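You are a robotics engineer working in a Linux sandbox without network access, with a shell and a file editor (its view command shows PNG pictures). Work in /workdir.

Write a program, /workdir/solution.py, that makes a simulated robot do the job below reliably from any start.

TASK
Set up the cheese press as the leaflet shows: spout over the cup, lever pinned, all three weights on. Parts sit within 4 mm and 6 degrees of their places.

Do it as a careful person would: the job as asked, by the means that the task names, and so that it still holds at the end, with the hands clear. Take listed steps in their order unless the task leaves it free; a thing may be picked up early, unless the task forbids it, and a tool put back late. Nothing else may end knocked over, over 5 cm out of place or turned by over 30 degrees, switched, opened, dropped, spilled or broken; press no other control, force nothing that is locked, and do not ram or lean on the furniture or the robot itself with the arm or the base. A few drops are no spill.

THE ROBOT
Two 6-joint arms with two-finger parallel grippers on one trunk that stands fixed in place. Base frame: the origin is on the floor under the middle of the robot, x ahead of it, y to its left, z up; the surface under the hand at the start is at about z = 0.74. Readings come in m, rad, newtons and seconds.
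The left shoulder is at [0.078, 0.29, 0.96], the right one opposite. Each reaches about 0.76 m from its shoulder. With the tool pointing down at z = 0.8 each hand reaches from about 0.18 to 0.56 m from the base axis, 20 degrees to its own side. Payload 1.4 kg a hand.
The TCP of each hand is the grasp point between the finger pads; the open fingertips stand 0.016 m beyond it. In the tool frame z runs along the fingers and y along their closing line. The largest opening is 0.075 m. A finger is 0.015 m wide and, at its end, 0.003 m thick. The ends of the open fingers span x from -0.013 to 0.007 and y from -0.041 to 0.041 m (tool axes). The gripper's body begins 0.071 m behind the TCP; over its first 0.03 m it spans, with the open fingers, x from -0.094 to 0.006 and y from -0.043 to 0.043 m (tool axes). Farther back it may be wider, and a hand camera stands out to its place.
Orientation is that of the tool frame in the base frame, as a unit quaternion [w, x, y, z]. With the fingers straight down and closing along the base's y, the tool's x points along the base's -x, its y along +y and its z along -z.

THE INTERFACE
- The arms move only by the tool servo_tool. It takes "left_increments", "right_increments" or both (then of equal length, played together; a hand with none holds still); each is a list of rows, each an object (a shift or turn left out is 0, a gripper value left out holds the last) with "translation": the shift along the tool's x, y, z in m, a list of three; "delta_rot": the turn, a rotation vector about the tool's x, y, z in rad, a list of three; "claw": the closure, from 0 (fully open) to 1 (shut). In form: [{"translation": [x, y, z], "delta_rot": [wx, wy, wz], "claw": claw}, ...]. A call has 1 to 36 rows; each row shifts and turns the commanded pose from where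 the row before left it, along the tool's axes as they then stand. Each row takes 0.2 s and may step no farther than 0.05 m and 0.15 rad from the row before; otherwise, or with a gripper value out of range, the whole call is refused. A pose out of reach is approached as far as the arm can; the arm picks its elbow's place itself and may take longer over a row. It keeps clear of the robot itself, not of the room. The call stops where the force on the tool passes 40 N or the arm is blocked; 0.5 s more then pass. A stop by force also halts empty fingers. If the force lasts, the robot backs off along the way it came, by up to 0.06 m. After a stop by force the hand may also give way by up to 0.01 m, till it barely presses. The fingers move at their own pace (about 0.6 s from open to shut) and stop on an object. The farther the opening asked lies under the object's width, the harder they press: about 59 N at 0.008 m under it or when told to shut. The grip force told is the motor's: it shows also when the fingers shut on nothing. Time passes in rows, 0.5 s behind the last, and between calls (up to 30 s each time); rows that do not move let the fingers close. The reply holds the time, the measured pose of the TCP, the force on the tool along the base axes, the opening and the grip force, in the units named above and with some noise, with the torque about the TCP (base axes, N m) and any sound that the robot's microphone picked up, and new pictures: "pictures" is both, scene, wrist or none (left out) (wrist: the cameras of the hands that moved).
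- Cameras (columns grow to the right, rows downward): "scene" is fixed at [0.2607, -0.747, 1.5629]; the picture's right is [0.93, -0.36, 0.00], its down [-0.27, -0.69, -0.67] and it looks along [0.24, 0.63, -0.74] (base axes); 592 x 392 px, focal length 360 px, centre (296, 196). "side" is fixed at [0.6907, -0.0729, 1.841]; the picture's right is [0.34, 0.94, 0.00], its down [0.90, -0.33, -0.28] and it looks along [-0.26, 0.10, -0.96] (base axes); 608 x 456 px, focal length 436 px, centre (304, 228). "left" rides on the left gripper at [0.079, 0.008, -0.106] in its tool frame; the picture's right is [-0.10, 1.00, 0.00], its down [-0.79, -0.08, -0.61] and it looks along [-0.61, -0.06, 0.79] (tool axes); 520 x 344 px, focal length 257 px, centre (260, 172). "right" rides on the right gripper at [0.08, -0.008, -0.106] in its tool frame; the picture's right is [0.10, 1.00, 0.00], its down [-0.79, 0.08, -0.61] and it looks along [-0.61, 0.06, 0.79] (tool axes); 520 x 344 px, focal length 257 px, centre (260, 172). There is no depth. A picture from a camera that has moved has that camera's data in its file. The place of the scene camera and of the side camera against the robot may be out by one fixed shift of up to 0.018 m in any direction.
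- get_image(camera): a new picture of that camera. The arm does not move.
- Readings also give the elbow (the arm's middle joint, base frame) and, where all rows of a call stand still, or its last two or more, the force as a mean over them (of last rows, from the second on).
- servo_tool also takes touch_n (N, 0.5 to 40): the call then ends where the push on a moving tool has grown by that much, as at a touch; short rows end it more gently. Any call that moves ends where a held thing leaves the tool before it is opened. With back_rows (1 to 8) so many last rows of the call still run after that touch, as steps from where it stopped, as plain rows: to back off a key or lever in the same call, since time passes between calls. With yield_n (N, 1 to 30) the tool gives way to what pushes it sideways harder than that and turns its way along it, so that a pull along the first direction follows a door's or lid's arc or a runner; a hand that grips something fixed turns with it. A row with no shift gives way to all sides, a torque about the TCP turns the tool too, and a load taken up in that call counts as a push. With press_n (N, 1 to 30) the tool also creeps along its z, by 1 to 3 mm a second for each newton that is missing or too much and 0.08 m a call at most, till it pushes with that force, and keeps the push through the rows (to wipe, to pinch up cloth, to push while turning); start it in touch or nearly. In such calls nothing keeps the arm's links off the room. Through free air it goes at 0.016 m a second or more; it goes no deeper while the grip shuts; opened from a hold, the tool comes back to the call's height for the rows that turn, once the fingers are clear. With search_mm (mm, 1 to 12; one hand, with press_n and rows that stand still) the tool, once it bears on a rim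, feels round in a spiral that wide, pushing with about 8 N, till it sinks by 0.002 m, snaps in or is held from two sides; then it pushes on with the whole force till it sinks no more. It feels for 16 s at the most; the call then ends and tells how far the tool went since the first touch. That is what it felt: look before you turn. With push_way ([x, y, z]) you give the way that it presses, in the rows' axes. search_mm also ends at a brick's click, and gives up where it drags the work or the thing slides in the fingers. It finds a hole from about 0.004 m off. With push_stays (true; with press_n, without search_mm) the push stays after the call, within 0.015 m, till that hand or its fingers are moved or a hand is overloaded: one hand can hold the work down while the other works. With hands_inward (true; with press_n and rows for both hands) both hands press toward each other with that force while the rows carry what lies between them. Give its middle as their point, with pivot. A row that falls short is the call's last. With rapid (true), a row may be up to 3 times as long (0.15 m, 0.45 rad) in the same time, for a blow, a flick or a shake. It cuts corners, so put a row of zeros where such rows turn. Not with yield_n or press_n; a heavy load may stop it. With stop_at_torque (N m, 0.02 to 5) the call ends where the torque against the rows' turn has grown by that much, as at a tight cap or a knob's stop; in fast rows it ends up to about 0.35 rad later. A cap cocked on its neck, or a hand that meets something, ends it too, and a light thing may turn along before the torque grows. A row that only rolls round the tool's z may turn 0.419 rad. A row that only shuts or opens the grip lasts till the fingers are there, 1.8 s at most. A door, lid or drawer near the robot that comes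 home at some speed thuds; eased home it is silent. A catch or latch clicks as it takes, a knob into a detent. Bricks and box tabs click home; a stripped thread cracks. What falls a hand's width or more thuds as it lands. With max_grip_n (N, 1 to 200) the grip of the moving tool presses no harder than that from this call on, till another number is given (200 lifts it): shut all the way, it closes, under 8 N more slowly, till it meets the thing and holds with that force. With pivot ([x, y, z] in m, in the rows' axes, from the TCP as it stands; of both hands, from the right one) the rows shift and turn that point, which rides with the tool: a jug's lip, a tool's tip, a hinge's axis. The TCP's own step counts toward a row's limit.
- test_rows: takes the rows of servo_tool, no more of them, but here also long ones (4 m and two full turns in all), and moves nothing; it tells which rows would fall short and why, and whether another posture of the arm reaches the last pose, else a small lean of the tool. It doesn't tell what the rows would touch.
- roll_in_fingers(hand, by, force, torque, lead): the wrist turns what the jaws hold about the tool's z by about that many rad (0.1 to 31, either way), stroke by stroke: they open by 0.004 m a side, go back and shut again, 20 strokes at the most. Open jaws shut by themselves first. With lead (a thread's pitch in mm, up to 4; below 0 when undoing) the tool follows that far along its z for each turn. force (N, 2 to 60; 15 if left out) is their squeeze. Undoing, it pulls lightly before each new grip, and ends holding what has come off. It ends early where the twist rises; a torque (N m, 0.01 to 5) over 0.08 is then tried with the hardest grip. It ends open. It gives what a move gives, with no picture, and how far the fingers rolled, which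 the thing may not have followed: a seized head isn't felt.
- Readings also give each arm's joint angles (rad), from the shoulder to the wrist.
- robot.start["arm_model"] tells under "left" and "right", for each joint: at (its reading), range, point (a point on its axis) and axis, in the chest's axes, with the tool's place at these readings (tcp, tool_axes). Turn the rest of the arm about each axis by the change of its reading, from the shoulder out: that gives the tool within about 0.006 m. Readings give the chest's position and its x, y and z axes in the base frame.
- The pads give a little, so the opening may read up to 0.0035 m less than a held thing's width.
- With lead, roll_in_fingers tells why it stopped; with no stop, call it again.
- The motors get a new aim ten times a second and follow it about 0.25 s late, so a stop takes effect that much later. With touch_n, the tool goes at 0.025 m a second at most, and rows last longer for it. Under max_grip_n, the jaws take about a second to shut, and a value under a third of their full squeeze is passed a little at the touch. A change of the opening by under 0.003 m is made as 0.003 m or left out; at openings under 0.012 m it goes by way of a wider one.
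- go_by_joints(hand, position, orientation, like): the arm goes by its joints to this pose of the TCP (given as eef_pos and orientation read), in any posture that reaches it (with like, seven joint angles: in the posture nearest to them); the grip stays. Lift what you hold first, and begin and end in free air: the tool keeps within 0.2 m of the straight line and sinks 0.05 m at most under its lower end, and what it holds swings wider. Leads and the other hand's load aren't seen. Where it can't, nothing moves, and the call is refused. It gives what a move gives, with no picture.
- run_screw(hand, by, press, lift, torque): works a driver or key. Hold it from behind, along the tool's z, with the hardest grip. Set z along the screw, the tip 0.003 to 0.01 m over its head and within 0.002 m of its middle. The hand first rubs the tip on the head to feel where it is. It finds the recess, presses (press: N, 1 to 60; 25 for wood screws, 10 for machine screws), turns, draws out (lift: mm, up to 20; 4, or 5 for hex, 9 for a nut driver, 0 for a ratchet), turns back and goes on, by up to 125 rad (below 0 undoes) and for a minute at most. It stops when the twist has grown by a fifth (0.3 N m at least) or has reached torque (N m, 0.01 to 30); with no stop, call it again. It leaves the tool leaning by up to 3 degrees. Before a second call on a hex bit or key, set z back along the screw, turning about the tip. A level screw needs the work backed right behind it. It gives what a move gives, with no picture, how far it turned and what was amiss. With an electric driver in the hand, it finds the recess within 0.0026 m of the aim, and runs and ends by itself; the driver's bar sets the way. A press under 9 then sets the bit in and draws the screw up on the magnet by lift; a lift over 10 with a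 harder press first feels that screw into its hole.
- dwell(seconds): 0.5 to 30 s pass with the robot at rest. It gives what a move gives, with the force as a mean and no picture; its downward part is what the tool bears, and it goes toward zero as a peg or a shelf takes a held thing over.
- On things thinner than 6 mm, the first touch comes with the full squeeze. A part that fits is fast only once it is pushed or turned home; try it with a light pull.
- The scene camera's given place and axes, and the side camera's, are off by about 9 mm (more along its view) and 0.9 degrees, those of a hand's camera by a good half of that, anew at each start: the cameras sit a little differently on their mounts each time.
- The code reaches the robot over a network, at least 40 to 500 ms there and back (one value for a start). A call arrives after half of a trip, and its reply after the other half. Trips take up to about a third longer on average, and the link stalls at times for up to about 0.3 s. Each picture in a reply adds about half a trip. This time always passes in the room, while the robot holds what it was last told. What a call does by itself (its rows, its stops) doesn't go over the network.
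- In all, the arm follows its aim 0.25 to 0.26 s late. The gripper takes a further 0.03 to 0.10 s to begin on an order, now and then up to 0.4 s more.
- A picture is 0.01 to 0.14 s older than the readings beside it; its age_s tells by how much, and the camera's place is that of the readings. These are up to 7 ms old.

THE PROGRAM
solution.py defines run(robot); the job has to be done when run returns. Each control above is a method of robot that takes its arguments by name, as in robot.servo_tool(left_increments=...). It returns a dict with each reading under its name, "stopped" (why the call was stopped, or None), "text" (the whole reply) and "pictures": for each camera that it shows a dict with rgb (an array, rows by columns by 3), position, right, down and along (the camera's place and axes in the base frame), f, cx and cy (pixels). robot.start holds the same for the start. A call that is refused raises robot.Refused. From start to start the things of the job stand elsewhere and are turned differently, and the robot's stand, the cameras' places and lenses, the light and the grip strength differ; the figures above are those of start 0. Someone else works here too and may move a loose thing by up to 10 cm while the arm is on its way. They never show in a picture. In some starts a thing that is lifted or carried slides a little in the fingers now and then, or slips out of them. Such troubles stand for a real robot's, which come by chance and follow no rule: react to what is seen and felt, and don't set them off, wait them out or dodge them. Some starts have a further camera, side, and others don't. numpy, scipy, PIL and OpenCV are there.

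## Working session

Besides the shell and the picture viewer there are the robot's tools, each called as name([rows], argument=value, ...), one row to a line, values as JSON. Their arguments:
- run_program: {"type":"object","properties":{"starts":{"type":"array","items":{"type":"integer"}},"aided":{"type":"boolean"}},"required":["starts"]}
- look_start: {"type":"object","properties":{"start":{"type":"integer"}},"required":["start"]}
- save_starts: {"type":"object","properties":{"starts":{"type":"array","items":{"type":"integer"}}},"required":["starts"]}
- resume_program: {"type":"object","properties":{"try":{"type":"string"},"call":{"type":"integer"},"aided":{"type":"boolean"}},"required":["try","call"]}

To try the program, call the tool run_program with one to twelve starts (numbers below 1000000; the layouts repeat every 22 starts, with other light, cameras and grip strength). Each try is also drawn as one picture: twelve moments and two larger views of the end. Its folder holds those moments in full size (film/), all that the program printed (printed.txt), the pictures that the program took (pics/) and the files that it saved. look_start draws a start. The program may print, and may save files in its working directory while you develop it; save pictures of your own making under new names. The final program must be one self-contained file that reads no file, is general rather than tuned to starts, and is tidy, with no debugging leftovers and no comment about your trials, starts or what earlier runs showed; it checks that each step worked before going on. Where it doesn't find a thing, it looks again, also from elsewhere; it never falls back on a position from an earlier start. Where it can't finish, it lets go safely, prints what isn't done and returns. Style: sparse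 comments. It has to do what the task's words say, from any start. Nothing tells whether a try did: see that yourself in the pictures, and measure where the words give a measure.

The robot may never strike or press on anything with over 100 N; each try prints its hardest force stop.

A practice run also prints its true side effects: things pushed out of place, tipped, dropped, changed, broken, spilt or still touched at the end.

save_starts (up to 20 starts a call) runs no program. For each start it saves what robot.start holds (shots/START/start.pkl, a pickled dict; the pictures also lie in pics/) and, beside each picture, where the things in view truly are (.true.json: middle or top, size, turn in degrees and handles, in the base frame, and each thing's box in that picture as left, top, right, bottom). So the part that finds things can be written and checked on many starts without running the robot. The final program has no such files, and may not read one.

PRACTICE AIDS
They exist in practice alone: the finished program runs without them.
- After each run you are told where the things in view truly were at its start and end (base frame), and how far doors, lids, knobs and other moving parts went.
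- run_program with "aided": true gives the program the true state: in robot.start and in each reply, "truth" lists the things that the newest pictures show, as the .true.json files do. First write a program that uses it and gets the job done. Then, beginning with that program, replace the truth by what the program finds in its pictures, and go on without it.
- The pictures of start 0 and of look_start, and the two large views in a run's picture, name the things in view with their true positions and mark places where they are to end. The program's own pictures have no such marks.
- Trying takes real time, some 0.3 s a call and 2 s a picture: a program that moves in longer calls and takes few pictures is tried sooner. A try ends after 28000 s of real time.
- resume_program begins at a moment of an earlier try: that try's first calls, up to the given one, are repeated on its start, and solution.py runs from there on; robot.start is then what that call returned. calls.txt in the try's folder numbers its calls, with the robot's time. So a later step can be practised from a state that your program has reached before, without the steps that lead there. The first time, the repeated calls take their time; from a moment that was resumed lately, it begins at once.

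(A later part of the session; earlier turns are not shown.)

```bash
cd /workdir; cat src/a_geometry.py src/b_shapes.py src/c_world.py
```

```text
"""Assembles the cheese press with two arms, guided by the hand cameras."""
import functools
import itertools
import math
from collections import namedtuple

import cv2
import numpy as np
from scipy.sparse.csgraph import dijkstra
from scipy.spatial import ConvexHull
from scipy.spatial.distance import cdist
from scipy.spatial.transform import Rotation

MM = 1e-3
DEG = math.pi / 180
TABLE = 0.74
UP = np.array([0.0, 0.0, 1.0])
EYE = np.eye(4)
norm = np.linalg.norm


class Trouble(Exception):
    """A step did not work out."""


# ---------------------------------------------------------------- geometry

def rot(axis, angle):
    """Poses that turn about a coordinate axis; angle may be an array."""
    angle = np.asarray(angle, float)
    T = np.zeros(angle.shape + (4, 4))
    a, b = (axis + 1) % 3, (axis + 2) % 3
    T[..., axis, axis] = T[..., 3, 3] = 1
    T[..., a, a] = T[..., b, b] = np.cos(angle)
    T[..., b, a] = np.sin(angle)
    T[..., a, b] = -T[..., b, a]
    return T


def pose(p=(0, 0, 0), R=None):
    p = np.asarray(p, float)
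    R = np.eye(3) if R is None else R
    T = np.zeros(np.broadcast_shapes(p.shape[:-1], R.shape[:-2]) + (4, 4))
    T[..., :3, :3], T[..., :3, 3], T[..., 3, 3] = R, p, 1
    return T


def shift(x=0.0, y=0.0, z=0.0):
    return pose((x * MM, y * MM, z * MM))


def inv(T):
    R = np.swapaxes(T[..., :3, :3], -1, -2)
    return pose(-(R @ T[..., :3, 3:])[..., 0], R)


def apply(T, P):
    if T.ndim == 2:
        return P @ T[:3, :3].T + T[:3, 3]
    return P @ np.swapaxes(T[..., :3, :3], -1, -2) + T[..., None, :3, 3]


def nudge(twist):
    twist = np.asarray(twist, float)
    return pose(twist[..., :3], Rotation.from_rotvec(twist[..., 3:].copy()).as_matrix())


def twist_of(T):
    return np.concatenate([T[..., :3, 3], Rotation.from_matrix(T[..., :3, :3].copy()).as_rotvec()], -1)


def turn_of(T):
    return np.arccos(np.clip((T[..., 0, 0] + T[..., 1, 1] + T[..., 2, 2] - 1) / 2, -1, 1))


def skew(v):
    K = np.zeros(np.shape(v)[:-1] + (3, 3))
    K[..., 0, 1], K[..., 0, 2], K[..., 1, 2] = -v[..., 2], v[..., 1], -v[..., 0]
    return K - np.swapaxes(K, -1, -2)


def adjoint(T):
    A = np.zeros((6, 6))
    A[:3, :3] = A[3:, 3:] = T[:3, :3]
    A[:3, 3:] = skew(T[:3, 3]) @ T[:3, :3]
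    return A


def unit(v):
    return v / (norm(v, axis=-1, keepdims=True) + 1e-12)


def grid(*axes):
    return np.stack(np.meshgrid(*axes, indexing='ij'), -1).reshape(-1, len(axes)).astype(float)


def between(A, B, n):
    """Poses on the straight way from A to B, without A."""
    return A @ nudge(np.outer(np.arange(1, n + 1) / n, twist_of(inv(A) @ B)))


# -------------------------------------------------------------- kinematics

HALF = math.pi / 2
LOW = np.array([-2.583, -1.536, 0.24, -1.536, 0.035, -2.059])
HIGH = np.array([3.019, 2.059, 3.054, 1.536, 3.107, 2.059])
UPPER, FORE, BEND, DROP = 0.264, math.hypot(0.245, 0.06), math.atan2(0.245, 0.06), 0.074
DOWN = rot(1, math.pi)
FLANGE = DOWN @ shift(44, 0, 166.3)


def heading(yaw, pitch, roll=0.0):
    """A tool pointing down, pitched forward and yawed, then rolled about its fingers; in degrees."""
    return rot(2, yaw * DEG) @ rot(1, -pitch * DEG) @ DOWN @ rot(2, roll * DEG)


def chain(side, q):
    """The six link frames and the tool frame."""
    q = np.moveaxis(np.asarray(q, float), -1, 0)
    steps = [(shift(60, -300 * side, 960), rot(2, side * q[0])), (shift(20), rot(1, q[1])),
             (shift(z=264), rot(1, q[2] - HALF)), (shift(245, 0, 60), rot(1, q[3] - HALF)),
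             (shift(z=-74), rot(0, -side * (q[4] - HALF))), (EYE, rot(2, -side * q[5]))]
    frames, T = [], EYE
    for offset, turn in steps:
        T = T @ offset @ turn
        frames.append(T)
    return frames + [T @ FLANGE]


def joints_for(side, T):
    """Inverse kinematics; NaN where the pose is too far away."""
    W = T @ inv(FLANGE)
    w = W[..., :3, 3] - [0.06, -0.3 * side, 0.96]
    azimuth = np.arctan2(w[..., 1], w[..., 0])
    M = rot(2, -azimuth)[..., :3, :3] @ W[..., :3, :3]
    sway = np.arcsin(np.clip(-M[..., 1, 2], -1, 1))
    pitch = np.arctan2(M[..., 0, 2], M[..., 2, 2])
    roll = np.arctan2(M[..., 1, 0], M[..., 1, 1])
    r = np.hypot(w[..., 0], w[..., 1]) - 0.02 + DROP * np.sin(pitch)
    z = w[..., 2] + DROP * np.cos(pitch)
    k = (r * r + z * z - UPPER ** 2 - FORE ** 2) / (2 * UPPER * FORE)
    k = np.where(np.abs(k) < 1, k, np.nan)
    fold = np.arccos(k)
    shoulder = np.arctan2(r, z) - np.arctan2(FORE * np.sin(fold), UPPER + FORE * k)
    elbow = fold - BEND + HALF
    return np.stack([side * azimuth, shoulder, elbow, pitch - shoulder - elbow + math.pi,
                     HALF - side * sway, -side * roll], -1)


def jacobian(side, frames):
    """Twist of the tool, in its own frame, for each joint."""
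    J = np.zeros((6, 6))
    back = inv(frames[6])
    for j, (axis, sign) in enumerate(zip((2, 1, 1, 1, 0, 2), (side, 1, 1, 1, -side, -side))):
        J[:, j] = sign * adjoint(back @ frames[j])[:, 3 + axis]
    return J


def slack(q):
    """Distance from the nearest joint limit, the stretched elbow or the wrist's singularity."""
    room = np.minimum(q - LOW, HIGH - q) - [0, 0, 0.1, 0, 0.2, 0]
    return np.nan_to_num(room.min(-1), nan=-1.0)


# ------------------------------------------------------------ shapes, in mm

GREEN, PALE, RED, BRASS, BLACK, WHITE, BLUE, DARK, HIDDEN, STEEL = range(10)
STEP = 2.5 * MM
ALONG_Y = rot(0, -HALF)


def stations(a, b):
    n = max(2, int(norm(b - a) / STEP))
    return a + np.outer((np.arange(n) + 0.5) / n, b - a)


def edge_rows(P, *vectors):
    """Edge samples: point, tangent and the normals of the two faces that meet there."""
    return np.stack(np.broadcast_arrays(P, *vectors), 1)


class Solid:
    cuts = ()

    def minus(self, *cuts):
        self.cuts = cuts
        for cut in cuts:
            self.rows = np.r_[self.rows, cut.rows]
            cut.open_to(self.corners)
        return self

    def distance(self, P):
        return np.maximum.reduce([self.depth(P)] + [-cut.depth(P) for cut in self.cuts])

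    def outline(self, eye):
        return []


class Block(Solid):
    """The convex hull of some corners."""

    def __init__(self, corners, tint=None):
        self.corners, self.tint = np.asarray(corners, float) * MM, tint
        planes = ConvexHull(self.corners).equations
        planes = planes[np.unique(planes.round(6) + 0.0, axis=0, return_index=True)[1]]
        self.normals, self.offsets = planes[:, :3], planes[:, 3]
        on, rows = np.abs(self.corners @ self.normals.T + self.offsets) < 1e-6, []
        for a, b in itertools.combinations(range(len(planes)), 2):
            ends = self.corners[on[:, a] & on[:, b]]
            if len(ends) > 1:
                rows.append(edge_rows(stations(ends[0], ends[-1]), unit(ends[-1] - ends[0]), *self.normals[[a, b]]))
        self.rows = np.concatenate(rows)

    def open_to(self, corners):
        self.offsets = self.offsets - ((corners @ self.normals.T + self.offsets).max(0) < 1e-6)

    def depth(self, P):
        return (self.normals @ P.T + self.offsets[:, None]).max(0)

    def span(self, P, D, grow):
        rate = self.normals @ D.T
        rate[np.abs(rate) < 1e-9] = 1e-9
        t = (grow - self.offsets[:, None] - self.normals @ P.T) / rate
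        return np.where(rate < 0, t, -9).max(0), np.where(rate > 0, t, 9).min(0)


class Round(Solid):
    """A convex solid of revolution with the profile [(radius, height), ...]."""

    def __init__(self, profile, tint=None, at=EYE):
        self.profile, self.tint, self.at, self.back = np.array(profile, float) * MM, tint, at, inv(at)
        run = unit(np.diff(self.profile, axis=0))
        self.normals = np.r_[[[0, -1]], np.c_[run[:, 1], -run[:, 0]], [[0, 1]]]
        self.offsets = -(self.normals * np.r_[self.profile[:1], self.profile]).sum(1)
        widest, rows = self.profile[:, 0].max(), []
        self.corners = apply(at, grid((-widest, widest), (-widest, widest), self.profile[[0, -1], 1]))
        for (r, z), below, above in zip(self.profile, self.normals, self.normals[1:]):
            out = rot(2, np.linspace(0, 2 * math.pi, max(14, int(6.3 * r / STEP)), endpoint=False))[:, :3, 0]
            rows.append(edge_rows(r * out + z * UP, np.cross(UP, out),
                                  below[0] * out + below[1] * UP, above[0] * out + above[1] * UP))
        self.rows = self.placed(np.concatenate(rows))

    def placed(self, rows):
        rows = rows @ self.at[:3, :3].T
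        rows[:, 0] += self.at[:3, 3]
        return rows

    def open_to(self, corners):
        z = apply(self.back, corners)[:, 2]
        self.offsets[0] -= z.min() > self.offsets[0] - 1e-6
        self.offsets[-1] -= z.max() < 1e-6 - self.offsets[-1]

    def depth(self, P):
        Q = apply(self.back, P)
        return (self.normals @ [np.hypot(Q[:, 0], Q[:, 1]), Q[:, 2]] + self.offsets[:, None]).max(0)

    def span(self, P, D, grow):
        Q, D = apply(self.back, P), D @ self.at[:3, :3]
        radius = self.profile[:, 0].min() + grow
        a = (D[:, :2] ** 2).sum(1) + 1e-12
        b = (Q[:, :2] * D[:, :2]).sum(1)
        square = b * b - a * ((Q[:, :2] ** 2).sum(1) - radius ** 2)
        root = np.sqrt(np.maximum(square, 0))
        rise = np.where(np.abs(D[:, 2]) < 1e-9, 1e-9, D[:, 2])
        u, v = (self.offsets[0] - grow - Q[:, 2]) / rise, (grow - self.offsets[-1] - Q[:, 2]) / rise
        return (np.where(square > 0, np.maximum((-b - root) / a, np.minimum(u, v)), 9),
                np.minimum((root - b) / a, np.maximum(u, v)))

    def outline(self, eye):
        e = apply(self.back, eye)
        for (r0, z0), (r1, z1), (nr, nz) in zip(self.profile, self.profile[1:], self.normals[1:]):
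            cos = (nr * r0 + nz * (z0 - e[2])) / (nr * math.hypot(e[0], e[1]) + 1e-9)
            if abs(cos) < 1 and z1 - z0 > 2.5 * MM:
                for angle in math.atan2(e[1], e[0]) + np.array([-1, 1]) * math.acos(cos):
                    out = np.array([math.cos(angle), math.sin(angle), 0])
                    a, b, n = r0 * out + z0 * UP, r1 * out + z1 * UP, nr * out + nz * UP
                    yield self.placed(edge_rows(stations(a, b), unit(b - a), n, n))


def extent(v):
    return (-v, v) if np.isscalar(v) else v


def box(x, y, z, tint=None, bevel=0.0):
    x, y, z = extent(x), extent(y), extent(z)
    if not bevel:
        return Block(grid(x, y, z), tint)
    top = grid((x[0] + bevel, x[1] - bevel), (y[0] + bevel, y[1] - bevel), z[1:])
    return Block(np.r_[grid(x, y, (z[0], z[1] - bevel)), top], tint)


def rod(radius, z, tint=None, at=EYE, bevel=(0, 0)):
    (z0, z1), (b0, b1) = extent(z), bevel
    sides = [(radius, z0 + b0), (radius, z1 - b1)]
    return Round([(radius - b0, z0)] * bool(b0) + sides + [(radius - b1, z1)] * bool(b1), tint, at)


def scatter(P, n):
    """Picks points so that each is as far as can be from those before it."""
    order, gaps = [0], norm(P - P[0], axis=1)
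    for _ in range(n - 1):
        order.append(gaps.argmax())
        gaps = np.minimum(gaps, norm(P - P[order[-1]], axis=1))
    return P[order]


class Shape:
    """A union of solids, with its edges and with points in and around it."""

    def __init__(self, *solids):
        self.solids = solids
        corners = np.concatenate([s.corners for s in solids])
        self.low, self.high = corners.min(0), corners.max(0)
        self.middle, self.radius = (self.low + self.high) / 2, norm(self.high - self.low) / 2
        self.find_edges()
        P = np.random.default_rng(0).uniform(self.low - 8 * MM, self.high + 8 * MM, (30000, 3))
        d = self.distance(P)
        self.centre = P[d < 0].mean(0)
        self.skin = scatter(P[(d < -0.3 * MM) & (d > -3 * MM)][:1500], 300)
        self.tints = np.array([s.tint for s in solids])[np.argmin([s.distance(self.skin) for s in solids], 0)]
        self.halo = scatter(P[(d > 4.5 * MM) & (d < 8 * MM)][:1500], 150)
        P = np.r_[self.edges[self.convex, 0], self.skin]
        self.probes = P[np.unique(np.round(P / max(5 * MM, self.radius / 14)), axis=0, return_index=True)[1]]

    def distance(self, P):
        return np.minimum.reduce([s.distance(P) for s in self.solids])

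    def find_edges(self):
        E = np.concatenate([s.rows for s in self.solids])
        E = E[np.sort(np.unique(np.round(E[:, 0] / 2e-4 + 0.123), axis=0, return_index=True)[1])]
        signs = grid((-1, 1), (-1, 1))
        around = E[:, :1] + 5e-5 * signs @ np.linalg.pinv(E[:, 2:]).transpose(0, 2, 1)
        inside = (self.distance(around.reshape(-1, 3)) < 0).reshape(-1, 4)
        convex, concave = inside.sum(1) == 1, inside.sum(1) == 3
        E[:, 2:] *= np.where(convex[:, None], -signs[inside.argmax(1)], signs[inside.argmin(1)])[:, :, None]
        self.edges, self.convex = E[convex | concave], convex[convex | concave]
        self.sharp = (self.edges[:, 2] * self.edges[:, 3]).sum(1) < 0.5

    def hides(self, P, eye, grow=-0.2 * MM):
        """Whether the shape stands between each point and the eye."""
        length = norm(eye - P, axis=1)
        D = (eye - P) / length[:, None]
        hidden = np.zeros(len(P), bool)
        for solid in self.solids:
            enter, leave = solid.span(P, D, grow)
            enter, leave = np.maximum(enter, 1.0 * MM), np.minimum(leave, length)
            hit = leave > enter
            for cut in solid.cuts if hit.any() else ():
                a, b = cut.span(P, D, 0.2 * MM)
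                hit &= (a > enter) | (b < leave)
            hidden |= hit
        return hidden

    def features(self, eye):
        """Edge samples that face the eye: rows, how much each counts, and which are on the outline."""
        facing = (self.edges[:, 2:] * unit(eye - self.edges[:, :1])).sum(2)
        rim = self.convex & (facing[:, 0] * facing[:, 1] < 0)
        use = rim | self.sharp & (facing.min(1) > 0.12)
        weight = np.where(rim, 1.0, np.where(self.convex, 0.6, 0.25))
        rows = np.concatenate([self.edges[use]] + [r for s in self.solids for r in s.outline(eye)])
        more = len(rows) - use.sum()
        return rows, np.r_[weight[use], np.ones(more)], np.r_[rim[use], np.ones(more, bool)]


def fork(x, floor, top, tint, hole=None):
    prongs = [box((x - 11, x + 11), y, (floor, top), tint, bevel=2) for y in ((-17, -7.5), (7.5, 17))]
    return [p.minus(rod(4.4, y, at=shift(x, 0, hole) @ ALONG_Y)) if hole else p
            for p, y in zip(prongs, ((-17, -7.5), (7.5, 17)))]


def studs(offset, radius, z, tint):
    return [rod(radius, z, tint, shift(x, y), (0, 1.5)) for x, y in grid((-offset, offset), (-offset, offset))]


def make_shapes():
    hexagon = [(10.4 * math.cos(a), y, 10.4 * math.sin(a)) for a in np.arange(6) * 60 * DEG for y in (-33, -8.7)]
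    return {
        'base': Shape(
            box(135, 80, (18, 47.6), PALE).minus(box((78.25, 101.75), 17.7, (24, 47.6))),
            box((-107, -73), 23, (47.6, 139.7), PALE), box((-101, -79), 17, (139.7, 166), PALE),
            *fork(-90, 166, 208, PALE, hole=187), *studs(46.2, 4, (47.6, 54.6), BRASS),
            box((-129.5, -94.5), 85, (0, 18), RED), box((94.5, 129.5), 85, (0, 18), RED),
            box(36, (-148, -70), (0, 5.5), RED),
            rod(31.5, (5.5, 9.7), BRASS, shift(0, -113)).minus(rod(27.3, (5.5, 9.7), at=shift(0, -113)))),
        'cup': Shape(Round([(25, 0), (27, 33.7)], BLUE).minus(Round([(23.3, 5), (25, 33.7)]))),
        'pan': Shape(
            rod(60.3, (0, 19.1), STEEL).minus(rod(58, (2.9, 19.1))),
            box(10, (-100.3, -59), (2, 11), STEEL).minus(box(8.5, (-100.3, -59), (3.5, 11))),
            *studs(34.2, 3, (2.9, 9), STEEL)),
        'mold': Shape(rod(44.3, (0, 58.8), WHITE).minus(rod(41.3, (35.4, 58.8)))),
        'follower': Shape(rod(38.1, (0, 11.8), RED), rod(15.9, (11.8, 33.2), RED)),
        'post': Shape(box(11, 17, (0, 23), PALE), box(17, 23, (23, 114.5), PALE),
                      box(11, 17, (114.5, 146.4), PALE), *fork(0, 146.4, 182, PALE)),
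        'bar': Shape(box(118, 26, (0, 18), PALE).minus(
            box(10.7, 10.7, (0, 18)), box((-101.8, -78.2), 17.9, (0, 18)), box((78.2, 101.8), 17.9, (0, 18)))),
        'plunger': Shape(box(10, 10, (0, 44), RED), box(11, 17, (44, 53.7), RED), *fork(0, 53.7, 80, RED)),
        'lever': Shape(box(163, 7, (0, 20), RED).minus(
            rod(4.4, 7, at=shift(-146, 0, 10) @ ALONG_Y), rod(4.5, (0, 20), at=shift(145)))),
        'pin': Shape(Block(hexagon, BRASS), rod(3.8, (-8.7, 33), BRASS, ALONG_Y, (0, 1.5))),
        'spindle': Shape(rod(3.8, (0, 19), BRASS), rod(20, (19, 22), BRASS), rod(4.3, (22, 80), BRASS, bevel=(0, 1.5))),
        'weight': Shape(rod(26, (0, 15), BLACK, bevel=(1, 1)).minus(rod(6, (0, 15)))),
        'rack': Shape(box(96, 33, (0, 25), DARK).minus(
            box((-80, -55), 18, (2, 25)), box((-17, 6), 11.5, (2, 25)), rod(4.5, (2, 25), at=shift(62)))),
        'leaflet': Shape(Block([(x, y + t, z) for x in (-210, 210) for y, z in ((0, 0), (151, 264)) for t in (0, 4)], WHITE)),
    }


SHAPES = make_shapes()
SHAPES['leaflet'].halo = np.random.default_rng(0).uniform((-0.22, -0.03, 0.001), (0.22, -0.004, 0.002), (300, 3))


# ----------------------------- one Kalman filter over both arms and all things

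def spread(mm, degrees):
    return np.diag(np.r_[np.broadcast_to(mm, 3) * MM, np.broadcast_to(degrees, 3) * DEG] ** 2)


class Frame:
    """A pose that rides on a parent frame; six states hold its error."""

    def __init__(self, world, local, cov, parent=None):
        self.world, self.local, self.parent = world, local, parent
        self.slot = world.reserve(cov)
        world.frames.append(self)

    @property
    def pose(self):
        return self.parent.pose @ self.local if self.parent else self.local

    def sway(self):
        """Twist of this frame for each state of the filter."""
        J = adjoint(inv(self.local)) @ self.parent.sway() if self.parent else np.zeros((6, len(self.world.cov)))
        J[:, self.slot] += np.eye(6)
        return J

    def sway_against(self, other):
        return self.sway() - adjoint(inv(self.pose) @ other.pose) @ other.sway() if other else self.sway()

    def doubt(self, other=None):
        J = self.sway_against(other)
        return J @ self.world.cov @ J.T

    def correct(self, step):
        self.local = self.local @ nudge(step[self.slot])

    def remap(self, J):
        F = np.eye(J.shape[1])
        F[self.slot] = J
        self.world.cov = F @ self.world.cov @ F.T

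    def loosen(self, cov, axes=None):
        """Allows for a motion, given along the axes of another pose."""
        if axes is not None:
            A = adjoint(inv(self.pose) @ axes)
            cov = A @ cov @ A.T
        self.world.cov[self.slot, self.slot] += cov

    def attach(self, parent):
        self.remap(self.sway_against(parent))
        self.local, self.parent = inv(parent.pose) @ self.pose if parent else self.pose, parent

    def reset(self, local, cov, parent=None):
        self.world.cov[self.slot] = self.world.cov[:, self.slot] = 0
        self.world.cov[self.slot, self.slot] = cov
        self.local, self.parent = local, parent


class Thing(Frame):
    def __init__(self, world, name, kind):
        super().__init__(world, EYE, spread(1, 1))
        self.name, self.kind, self.shape = name, kind, SHAPES[kind]
        self.known = self.fitted = False
        self.share = None
        self.turns = rot(1 if kind == 'pin' else 2, np.linspace(0, 2 * math.pi, SYMMETRY.get(kind, 1), endpoint=False))

    @property
    def middle(self):
        return apply(self.pose, self.shape.middle)

    @property
    def holder(self):
        return self.parent if isinstance(self.parent, Arm) else None

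    def unsettle(self, mm, degrees):
        self.loosen(spread(mm, degrees), pose(self.middle))


LINK_MASSES = [(1, (0, 0, 0.13), 1.3), (2, (0.12, 0, 0.055), 1.0), (3, (0.02, 0, -0.05), 0.85), (6, (-0.04, 0, -0.1), 0.6)]
PLAYING, PLAY = [0, 4], np.array([0.14, 0.09]) * DEG
DRIFT = spread(0.85, 0.14)


class Arm(Frame):
    """The true tool frame: joint offsets, backlash, sag, a shifted and leaning foot, and a drifting rest."""

    def __init__(self, world, name, start):
        super().__init__(world, EYE, DRIFT)
        self.name, self.side = name, 1 if name == 'right' else -1
        self.play, self.held, self.q = np.zeros(2), None, None
        frames = chain(self.side, np.delete(start[name + '_joint angles'], 2))
        self.foot, self.rest = pose(frames[0][:3, 3]), self.torques(frames)
        self.errors = np.r_[np.zeros(6), PLAY * 0.75, 0.8e-3, 0.4e-3, 4e-3, 0, 0, 0, 0, -0.5 * DEG, 0]
        L = np.diag(np.r_[np.array([0.5, 0.6, 0.9, 3.8, 2.2, 3.8]) * DEG, PLAY / 3, 0.4e-3, 1.2e-3, 3e-3,
                          [6 * MM] * 3, 0.3 * DEG, 0.5 * DEG, 0])
        L[11:14, :6] = -frames[6][:3, :3] @ jacobian(self.side, frames)[:3] @ L[:6, :6]
        self.error_slot = world.reserve(L @ L.T)
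        self.read(start)
        self.command, self.lead = self.reading, np.zeros(6)
        self.home = joints_for(self.side, pose((0.29, -0.44 * self.side, 1.03)) @ heading(0, 10))
        picture = start['pictures'][name]
        axes = Rotation.from_matrix(np.c_[picture['right'], picture['down'], picture['along']]).as_matrix()
        mount = inv(chain(self.side, self.q)[6]) @ pose(picture['position'], axes)
        self.camera = Frame(world, mount, spread((3.5, 3.5, 6.5), 0.35), self)
        self.lens = picture['f'], np.array([picture['cx'], picture['cy']]) - 0.5, np.array(picture['rgb'].shape[1::-1])
        logs = np.log(cv2.blur(picture['rgb'], (7, 7))[::4, ::4].reshape(-1, 3) + 4.0)
        green = logs[:, 1] - np.maximum(logs[:, 0], logs[:, 2] + 0.1)
        self.table = np.median(logs[green > np.percentile(green, 85)], 0).astype(np.float32)

    def read(self, reply, passed=()):
        q = np.delete(reply[self.name + '_joint angles'], 2)
        frames = chain(self.side, q)
        w, x, y, z = reply[self.name + '_orientation']
        told = pose(reply[self.name + '_eef_pos'], Rotation.from_quat([x, y, z, w]).as_matrix())
        trust = np.array([3.5] * 3 + [0.7] * 3)
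        J = jacobian(self.side, frames) * trust[:, None]
        q = q + np.linalg.solve(J.T @ J + np.eye(6), J.T @ (trust * twist_of(inv(frames[6]) @ told)))
        if self.q is not None:
            self.travel([np.where(np.abs(p - q) > 0.012, p, np.nan) for p in passed] + [q])
        self.q, self.width = q, reply[self.name + '_width']
        self.reading = chain(self.side, q)[6]
        self.refresh()

    def travel(self, path):
        last, length = self.q, 0.0
        for q in path:
            q = np.where(np.isnan(q), last, q)
            self.play = np.clip(self.play - (q - last)[PLAYING] / PLAY, -1, 1)
            last, length = q, length + norm(q - last)
        keep = math.exp(-length / 1.5)
        self.local = nudge(keep * twist_of(self.local))
        self.world.cov[self.slot] *= keep
        self.world.cov[:, self.slot] *= keep
        self.loosen((1 - keep ** 2) * DRIFT + spread(0.12, 0.03))

    def torques(self, frames, own=True):
        """Gravity's torque on the three joints that bear it."""
        masses = LINK_MASSES * own + [(6, (0, 0, 0), MASS[self.held.kind] if self.held else 0)]
        return np.stack([sum(9.81 * mass * np.cross(frames[j][..., :3, 1], UP)[..., None, :] @ (
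            frames[link][..., :3, :] @ np.r_[at, 1] - frames[j][..., :3, 3])[..., None]
            for link, at, mass in masses if link >= j)[..., 0, 0] for j in (1, 2, 3)], -1)

    def refresh(self):
        self.gains = np.eye(6, 11)
        self.gains[PLAYING, [6, 7]] = self.play
        self.gains[[1, 2, 3], [8, 9, 10]] = self.torques(chain(self.side, self.q)) - self.rest
        self.offset = self.gains @ self.errors[:11]
        self.lean = self.foot @ nudge(self.errors[11:]) @ inv(self.foot)
        self.links = self.frames(self.q)
        self.tool = self.links[6] @ self.local

    def frames(self, q):
        return [self.lean @ T for T in chain(self.side, q + self.offset)]

    def solve(self, T):
        """Joint readings at which the tool truly stands at T."""
        return joints_for(self.side, inv(self.lean) @ T @ inv(self.local)) - self.offset

    @property
    def pose(self):
        return self.tool

    def sway(self):
        J = super().sway()
        J[:, self.error_slot] = np.c_[jacobian(self.side, self.links) @ self.gains, adjoint(inv(self.tool) @ self.foot)]
        return J

    def correct(self, step):
        super().correct(step)
        self.errors = self.errors + step[self.error_slot]
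        self.refresh()


MASS = {'cup': 0.04, 'pan': 0.08, 'mold': 0.15, 'follower': 0.05, 'post': 0.12, 'bar': 0.06, 'plunger': 0.03,
        'lever': 0.06, 'pin': 0.03, 'spindle': 0.04, 'weight': 0.2}
SYMMETRY = {'cup': 24, 'mold': 24, 'follower': 24, 'post': 2, 'bar': 2, 'plunger': 2, 'pin': 6, 'spindle': 24, 'weight': 24}
NAMES = ['base', 'leaflet', 'rack', 'cup', 'pan', 'mold', 'follower', 'post', 'bar', 'plunger', 'lever', 'pin', 'spindle',
         'weight 1', 'weight 2', 'weight 3']


class World:
    def __init__(self, start):
        self.cov, self.frames = np.zeros((0, 0)), []
        self.left, self.right = self.arms = [Arm(self, name, start) for name in ('left', 'right')]
        self.things = {name: Thing(self, name, name.split()[0]) for name in NAMES}
        self.base = self.things['base']
        self.random, self.top = np.random.default_rng(0), None

    def reserve(self, cov):
        n = len(self.cov)
        self.cov = np.pad(self.cov, (0, len(cov)))
        self.cov[n:, n:] = cov
        return slice(n, len(self.cov))

    def known(self):
        return [thing for thing in self.things.values() if thing.known]

    def other(self, arm):
        return self.left if arm is self.right else self.right

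    def learn(self, frame, other, information, gradient):
        """Takes in a measurement of the frame's twist against another frame, or against the room."""
        def relative():
            return inv(other.pose) @ frame.pose if other else frame.pose

        before, total = relative(), np.zeros(len(self.cov))
        for _ in range(4):
            J = frame.sway_against(other)
            across = self.cov @ J.T
            gain = across @ np.linalg.inv(np.eye(6) + information @ J @ across)
            step = gain @ (gradient - information @ (twist_of(inv(before) @ relative()) - J @ total)) - total
            total += step
            for each in self.frames:
                each.correct(step)
            if np.abs(step).max() < 0.004:
                break
        self.cov = self.cov - gain @ information @ across.T
        self.cov = (self.cov + self.cov.T) / 2

    def assume(self, frame, other, T, cov):
        """Takes in that the frame stands at the pose T, as nearly as cov says in its own axes."""
        information = np.linalg.inv(cov)
        self.learn(frame, other, information, information @ twist_of(inv(frame.pose) @ T))
```

```bash
cd /workdir; cat src/d_body.py src/e_vision.py
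```

```text
# ------------------------------------------- the robot's own room, as spheres

def beads(a, b, radius, n):
    return np.c_[np.linspace(a, b, n), np.full(n, radius)] * MM


FINGER = Shape(Block([(7, 0, 15), (-8, 0, 13.5), (7, 2, 14), (8, 6.3, -15), (8, 0, -15), (-28, 0, -15)], BLACK),
               Block([(8, 6.3, -15), (8, 0, -15), (-28, 0, -15), (9.5, 19.5, -51), (9.5, 19.5, -71), (9.5, 0, -71),
                      (-66, 0, -71), (-66, 19.5, -71)], BLACK), box((-94, 9), (-36, 20), (-95, -70), BLACK))
FINGER_OUTLINE = np.array([(-40, 0, -35), (-7.9, 0, 13.2), (5.2, 0, 14.7), (6.9, 2.1, 13.4), (8, 6.3, -15.1),
                           (9.7, 19.5, -51.1)]) * MM
FINGER_BEADS = np.concatenate([beads((front - r, r, z), (back + r, r, z), r, n) for z, r, front, back, n in [
    (14.5, 1.5, 6, -11, 5), (10.5, 2, 7.5, -13, 5), (5.5, 2.5, 7.5, -14, 5), (0, 3, 7.5, -18, 5), (-6, 4, 8, -23, 5),
    (-13, 5, 8, -29, 5), (-22, 6.5, 9, -36, 5), (-32, 8, 9, -45, 5), (-44, 10.5, 10, -56, 4), (-58, 13, 10, -80, 5)]])
HAND_BEADS = np.concatenate([beads((-10, y, -86), (-78, y, -86), 21, 4) for y in (-28, 0, 28)] + [
    beads((-44, 0, -112), (-44, 0, -166), 42, 3), beads((10, 0, -122), (55, 0, -116), 15, 3),
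    beads((82, -7, -109), (82, 7, -109), 19, 2)])
ARM_BEADS = [(1, beads((0, 0, 0), (0, 0, 264), 46, 6)), (2, beads((20, 0, 50), (245, 0, 60), 42, 6)),
             (3, beads((0, 0, -10), (35, 0, -74), 44, 3))]
SHELF = Shape(box((-110, 160), 435, (785, 880), DARK), rod(45, (0, 1700), DARK, shift(-40)))
HAND = np.r_[FINGER_BEADS, FINGER_BEADS * [1, -1, 1, 1], HAND_BEADS]
SPREADING = np.outer(np.repeat((0.5, -0.5, 0), (len(FINGER_BEADS), len(FINGER_BEADS), len(HAND_BEADS))), (0, 1, 0))
RADII = np.concatenate([b[:, 3] for _, b in ARM_BEADS] + [HAND[:, 3]])
LINKS, WIDEST = len(RADII) - len(HAND), 0.075


def hand_beads(T, width):
    return apply(T, HAND[:, :3] + np.multiply.outer(width, SPREADING))


def body_beads(frames, width):
    """Centres of the spheres of a whole arm; those of the links come first."""
    return np.concatenate([apply(frames[link], b[:, :3]) for link, b in ARM_BEADS] + [hand_beads(frames[6], width)], -2)


def finger_poses(T, width):
    return [T @ np.diag([1.0, side, 1, 1]) @ pose((0, width / 2, 0)) for side in (1, -1)]


# ------------------------------------------------------------------- vision

class Eye:
    """A hand camera at some pose, and what stands in its way."""

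    def __init__(self, world, arm, tool, width):
        self.world, self.arm = world, arm
        self.f, self.centre, self.size = arm.lens
        self.pose = tool @ arm.camera.local
        self.fingers = finger_poses(tool, width)
        other = world.other(arm)
        self.beads = body_beads(other.links, other.width)

    def pixels(self, P):
        return self.centre + self.f * P[..., :2] / np.maximum(P[..., 2:], 1e-3)

    def rays(self, rows_columns):
        uv = rows_columns[:, ::-1]
        return np.c_[(uv - self.centre) / self.f, np.ones(len(uv))] @ self.pose[:3, :3].T

    def ground(self, rows_columns):
        D = self.rays(rows_columns)
        return self.pose[:2, 3] + D[:, :2] * (TABLE - self.pose[2, 3]) / np.minimum(D[:, 2:], -0.01)

    def shows(self, P, screens):
        """Indices of the points that are in the picture and not behind anything."""
        C = apply(inv(self.pose), P)
        uv, eye = self.pixels(C), self.pose[:3, 3]
        index = np.flatnonzero((C[:, 2] > 0.03) & (uv > 4).all(1) & (uv < self.size - 5).all(1))
        for shape, T, grow in screens:
            near = index[self.grazes(P[index], apply(T, shape.middle)[None], shape.radius)]
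            if len(near):
                back = inv(T)
                index = np.setdiff1d(index, near[shape.hides(apply(back, P[near]), apply(back, eye), grow)], True)
        return index[~self.grazes(P[index], self.beads, RADII + 2 * MM)]

    def grazes(self, P, centres, radii):
        eye = self.pose[:3, 3]
        ray, off = P - eye, centres - eye
        length, along = (ray * ray).sum(1)[:, None], ray @ off.T
        t = np.clip(along / length, 0, 1)
        return ((off * off).sum(1) - 2 * t * along + t * t * length < radii ** 2).any(1)

    def screens(self, without=None):
        return ([(FINGER, T, 1.2 * MM) for T in self.fingers] + [(SHELF, EYE, 0.0)]
                + [(t.shape, t.pose, 0.3 * MM) for t in self.world.known() if t is not without])

    def sight(self, shape, T, screens, most=260):
        return Sight(self, shape, T, screens + [(shape, T, -0.2 * MM)], most)


class Sight:
    """The edges of one shape that one camera should see."""

    def __init__(self, eye, shape, T, screens, most):
        self.eye, self.shape, self.T, self.screens = eye, shape, T, screens
        self.M = inv(eye.pose) @ T
        rows, weight, rim = shape.features(inv(self.M)[:3, 3])
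        self.rows, self.weight, self.rim = rows, weight, rim
        stride = max(1, len(rows) // (3 * most))
        index = np.arange(0, len(rows), stride)
        index = index[eye.shows(apply(T, rows[index, 0]), screens)]
        if len(index) > most:
            stride *= len(index) / most
            index = index[np.linspace(0, len(index) - 1, most).astype(int)]
        self.rows, self.rim = rows[index], rim[index]
        self.length = np.minimum(self.project(np.zeros(6))[3] * stride, 12)
        self.weight = weight[index] * self.length

    def motion(self, P, z):
        """Pixels of points of the shape, and how they move with its twist."""
        M = self.M @ nudge(z)
        C = apply(M, P)
        D = np.zeros((len(P), 2, 3))
        D[:, 0, 0] = D[:, 1, 1] = 1
        D[:, :, 2] = -C[:, :2] / C[:, 2:]
        D = D * (self.eye.f / C[:, 2])[:, None, None] @ M[:3, :3]
        return self.eye.pixels(C), np.concatenate([D, -D @ skew(P)], 2)

    def project(self, z):
        uv, J = self.motion(self.rows[:, 0], z)
        along = (J[:, :, :3] @ self.rows[:, 1, :, None])[..., 0]
        normal = unit(along[:, ::-1] * [-1, 1])
        out = (J[:, :, :3] @ self.rows[:, 2:].sum(1)[:, :, None])[..., 0]
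        normal *= np.where((normal * out).sum(1) < 0, -1, 1)[:, None]
        return uv, normal, J, norm(along, axis=1) * STEP

    def rates(self, z):
        uv, normal, J, _ = self.project(z)
        return uv, normal, (normal[:, None] @ J)[:, 0]

    def bare(self, z):
        """The share of the shape's surface at which the picture shows only the table."""
        P = apply(self.T @ nudge(z), self.shape.skin)
        P = P[self.eye.shows(P, self.screens[:-1])]
        u, v = self.eye.pixels(apply(inv(self.eye.pose), P)).round().astype(int).T
        return self.eye.green()[v, u].sum() / (len(P) + 25)


class View(Eye):
    """A picture that was taken."""

    def __init__(self, world, arm, picture):
        super().__init__(world, arm, arm.tool, arm.width)
        self.rgb = picture['rgb']
        self.image = cv2.GaussianBlur(self.rgb.astype(np.float32), (0, 0), 0.6)
        self.painted = None

    def labels(self):
        """The tint of each pixel, judged against the table's."""
        if self.painted is None:
            r, g, b = np.moveaxis(np.log(self.image + 4) - self.arm.table, -1, 0)
            red, blue = r - g, b - g
            grey, wood = (blue > 0.07) & (red < 0.32), (red > 0.6) | (red > 0.44) & (blue + 1.1 * red > 0.34)
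            self.painted = np.select(
                [(red < 0.09) & (np.abs(blue + 0.03) < 0.15) & (g < 0.6), blue - red > 0.3, grey & (g < -0.12), grey,
                 blue + 1.1 * red < 0.05, (red > 0.32) & (g < -0.3), wood],
                [GREEN, BLUE, BLACK, WHITE, BRASS, DARK, RED], PALE).astype(np.uint8)
        return self.painted

    def green(self):
        return cv2.erode(np.uint8(self.labels() == GREEN), np.ones((5, 5), np.uint8))

    @functools.lru_cache(5)
    def edge_maps(self):
        """Edge strength in eight directions, at three degrees of blur."""
        gx, gy = (cv2.Sobel(self.image, cv2.CV_32F, *d) / 8 for d in ((1, 0), (0, 1)))
        xx, yy, xy = (np.einsum('ijk,ijk->ij', a, b) for a, b in ((gx, gx), (gy, gy), (gx, gy)))
        power = [np.sqrt(np.maximum(c * c * xx + s * s * yy + 2 * c * s * xy, 0))
                 for c, s in ((math.cos(a), math.sin(a)) for a in np.arange(8) * math.pi / 8)]
        strength, maps = [np.clip((power[k] - 1.7 * power[k - 4] - 3) / 15, 0, 1) for k in range(8)], {}
        for r in (1, 3, 6):
            disc = cv2.getStructuringElement(cv2.MORPH_ELLIPSE, (2 * r + 1,) * 2)
            wide = [cv2.GaussianBlur(cv2.dilate(s, disc), (0, 0), 0.7 * r) for s in strength]
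            layers = np.stack([m - 0.7 * cv2.blur(m, (41, 41)) for m in wide]).astype(np.float16)
            maps[r] = np.pad(layers, ((0, 0), (1, 1), (1, 1)), constant_values=0.1)
        return maps

    def nearest_edge(self, uv, normal, reach):
        """Offset of the likeliest edge along each normal, and how clear it is."""
        d = np.arange(-reach - 1.5, reach + 1.6, 0.5)
        profile = 0
        for side in (-1, 0, 1):
            X = ((uv + side * normal[:, ::-1] * [1, -1])[:, None] + d[:, None] * normal[:, None]).astype(np.float32)
            profile = profile + cv2.remap(self.image, X[..., 0], X[..., 1], cv2.INTER_LINEAR,
                                          borderMode=cv2.BORDER_REPLICATE) / 3
        G = norm(profile[:, 4:] - profile[:, :-4], axis=2) / 2
        d, middle = d[3:-3], G[:, 1:-1]
        peak = (middle >= G[:, :-2]) & (middle > G[:, 2:]) & (middle > 4.5)
        merit = peak * np.minimum(middle, 25) * np.exp(-(d / reach) ** 2)
        i, j = np.arange(len(uv)), merit.argmax(1)
        a, b, c = G[i, j], G[i, j + 1], G[i, j + 2]
        offset = d[j] + 0.25 * np.clip((a - c) / np.minimum(a - 2 * b + c, -1e-6), -1, 1)
        return offset, (merit.max(1) > 0) * np.minimum(b / 14, 1)


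def about_middle(shape, T, cov):
    """A covariance along the room's axes at the shape's middle, as one of its own twist."""
    A = adjoint(inv(T) @ pose(apply(T, shape.middle)))
    return A @ cov @ A.T


def root(cov):
    values, vectors = np.linalg.eigh(cov)
    return vectors * np.sqrt(np.maximum(values, 0))


def anneal(sights, cov, random, tries=3000):
    """The twist within cov that lays the edges best onto those in the pictures."""
    L, total = root(cov), sum(s.weight.sum() for s in sights)
    picks = [random.choice(len(s.rows), max(1, int(160 * s.weight.sum() / total)), p=s.weight / s.weight.sum())
             for s in sights]

    def linear(x):
        for s, i in zip(sights, picks):
            uv, normal, J, _ = s.project(L @ x)
            way = np.round(np.arctan2(normal[i, 1], normal[i, 0]) * 8 / math.pi).astype(int) % 8
            yield s.eye, uv[i] - J[i] @ L @ x, way, J[i].reshape(-1, 6) @ L

    def score(X, blur):
        merit = -0.5 * (X * X).sum(1)
        for view, uv, way, J in parts:
            U = np.clip(uv + (X @ J.T).reshape(len(X), -1, 2) + 1.5, 0, view.size + 1).astype(int)
            merit += 0.6 * view.edge_maps()[blur][way, U[..., 1], U[..., 0]].sum(1, dtype=np.float32)
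        return merit

    parts = list(linear(np.zeros(6)))
    J = np.concatenate([p[3] for p in parts])
    _, gain, axes = np.linalg.svd(J / math.sqrt(len(J) / 2), full_matrices=False)
    X = 1.2 * random.standard_normal((int(tries * np.clip(gain[0] / 10, 0.2, 4)), 6))
    for blur, pixels, keep in ((6, 4, 150), (6, 3, 100), (3, 2, 60), (3, 1.5, 40), (1, 1, 20), (1, 0.6, 10)):
        if blur < 6 or gain[0] > 4:
            X = X[np.argsort(-score(X, blur))[:keep]]
            if gain[0] > 10 and blur == 3:
                parts = list(linear(X[0]))
            Y = np.repeat(X, 600 // keep, 0)
            X = np.r_[X, Y + (random.standard_normal(Y.shape) * np.minimum(pixels / (gain + 1e-9), 0.5)) @ axes]
    return L @ X[score(X, 1).argmax()]


EDGE_TRUST = 0.3


def align(sights, cov, z, mean=np.zeros(6)):
    """Refines a twist on the nearest edges; also gives its information and the share of edges found."""
    for reach in (3.5, 2.5, 2, 2):
        found = []
        for s in sights:
            uv, normal, A = s.rates(z)
            offset, clear = s.eye.nearest_edge(uv, normal, reach)
            found.append((A, offset + A @ z, clear * s.weight))
        A, target, weight = (np.concatenate(column) for column in zip(*found))
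        for _ in range(3):
            miss = target - A @ z
            W = EDGE_TRUST * weight / (1 + (miss / (0.4 * reach)) ** 2) ** 2
            information, gradient = A.T @ (A * W[:, None]), A.T @ (W * target)
            z = mean + cov @ np.linalg.solve(np.eye(6) + information @ cov, gradient - information @ mean)
    hits = weight * np.exp(-(target - A @ z) ** 2)
    return z, information, gradient, hits.sum() / sum(s.weight.sum() for s in sights)


def blur_of(sight, cov):
    """How far, in pixels, the edges may be from where they are expected."""
    A = sight.rates(np.zeros(6))[2]
    return math.sqrt(np.average(((A @ cov) * A).sum(1), weights=sight.weight))


def track(view, thing, slip=None):
    """Updates the filter from one thing in one picture. True: seen, False: not there, None: can't tell."""
    world, camera = view.world, view.arm.camera
    view.pose, view.fingers = camera.pose, finger_poses(view.arm.tool, view.arm.width)
    sight = view.sight(thing.shape, thing.pose, view.screens(thing))
    if sight.weight.sum() < 40:
        return None
    cov, z = thing.doubt(camera) + (0 if slip is None else slip), np.zeros(6)
    if blur_of(sight, cov) > 1.3:
        z = anneal([sight], cov, world.random)
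        moved = view.sight(thing.shape, thing.pose @ nudge(z), sight.screens[:-1])
        if moved.weight.sum() < 40:
            return None
        sight.rows, sight.weight = moved.rows, moved.weight
    z, information, gradient, share = align([sight], cov, z)
    thing.share = share
    if sight.bare(z) > (0.3 if thing.kind == 'pan' else 0.06):
        return False
    if share < (0.35 if slip is None else 0.48):
        return None
    if slip is not None:
        thing.loosen(slip)
    floor = about_middle(thing.shape, thing.pose, spread(2.5, 1) if thing.kind in ('rack', 'leaflet') else spread(0.15, 0.06))
    damping = np.linalg.inv(np.eye(6) + information @ floor)
    world.learn(thing, camera, damping @ information, damping @ gradient)
    return True


class Jaws:
    """The outline of the open fingers, as a shape."""

    def __init__(self, width):
        rows = np.concatenate([edge_rows(stations(a, b), unit(b - a), UP, UP)
                               for a, b in zip(FINGER_OUTLINE, FINGER_OUTLINE[1:])])
        rows[:, 0, 1] += width / 2
        self.rows = np.r_[rows, rows * [1, -1, 1]]

    def features(self, eye):
        return self.rows, np.full(len(self.rows), 0.7), np.ones(len(self.rows), bool)


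def find_mount(view):
    """Learns from the fingers how the camera sits on the hand."""
    arm = view.arm
    sight = Sight(view, Jaws(arm.width), arm.tool, [], 260)
    cov = arm.doubt(arm.camera)
    z = anneal([sight], 2.5 * cov, view.world.random, 8000)
    z, information, gradient, share = align([sight], cov, z)
    if share > 0.6:
        view.world.learn(arm, arm.camera, information, gradient)
    return share > 0.6
```

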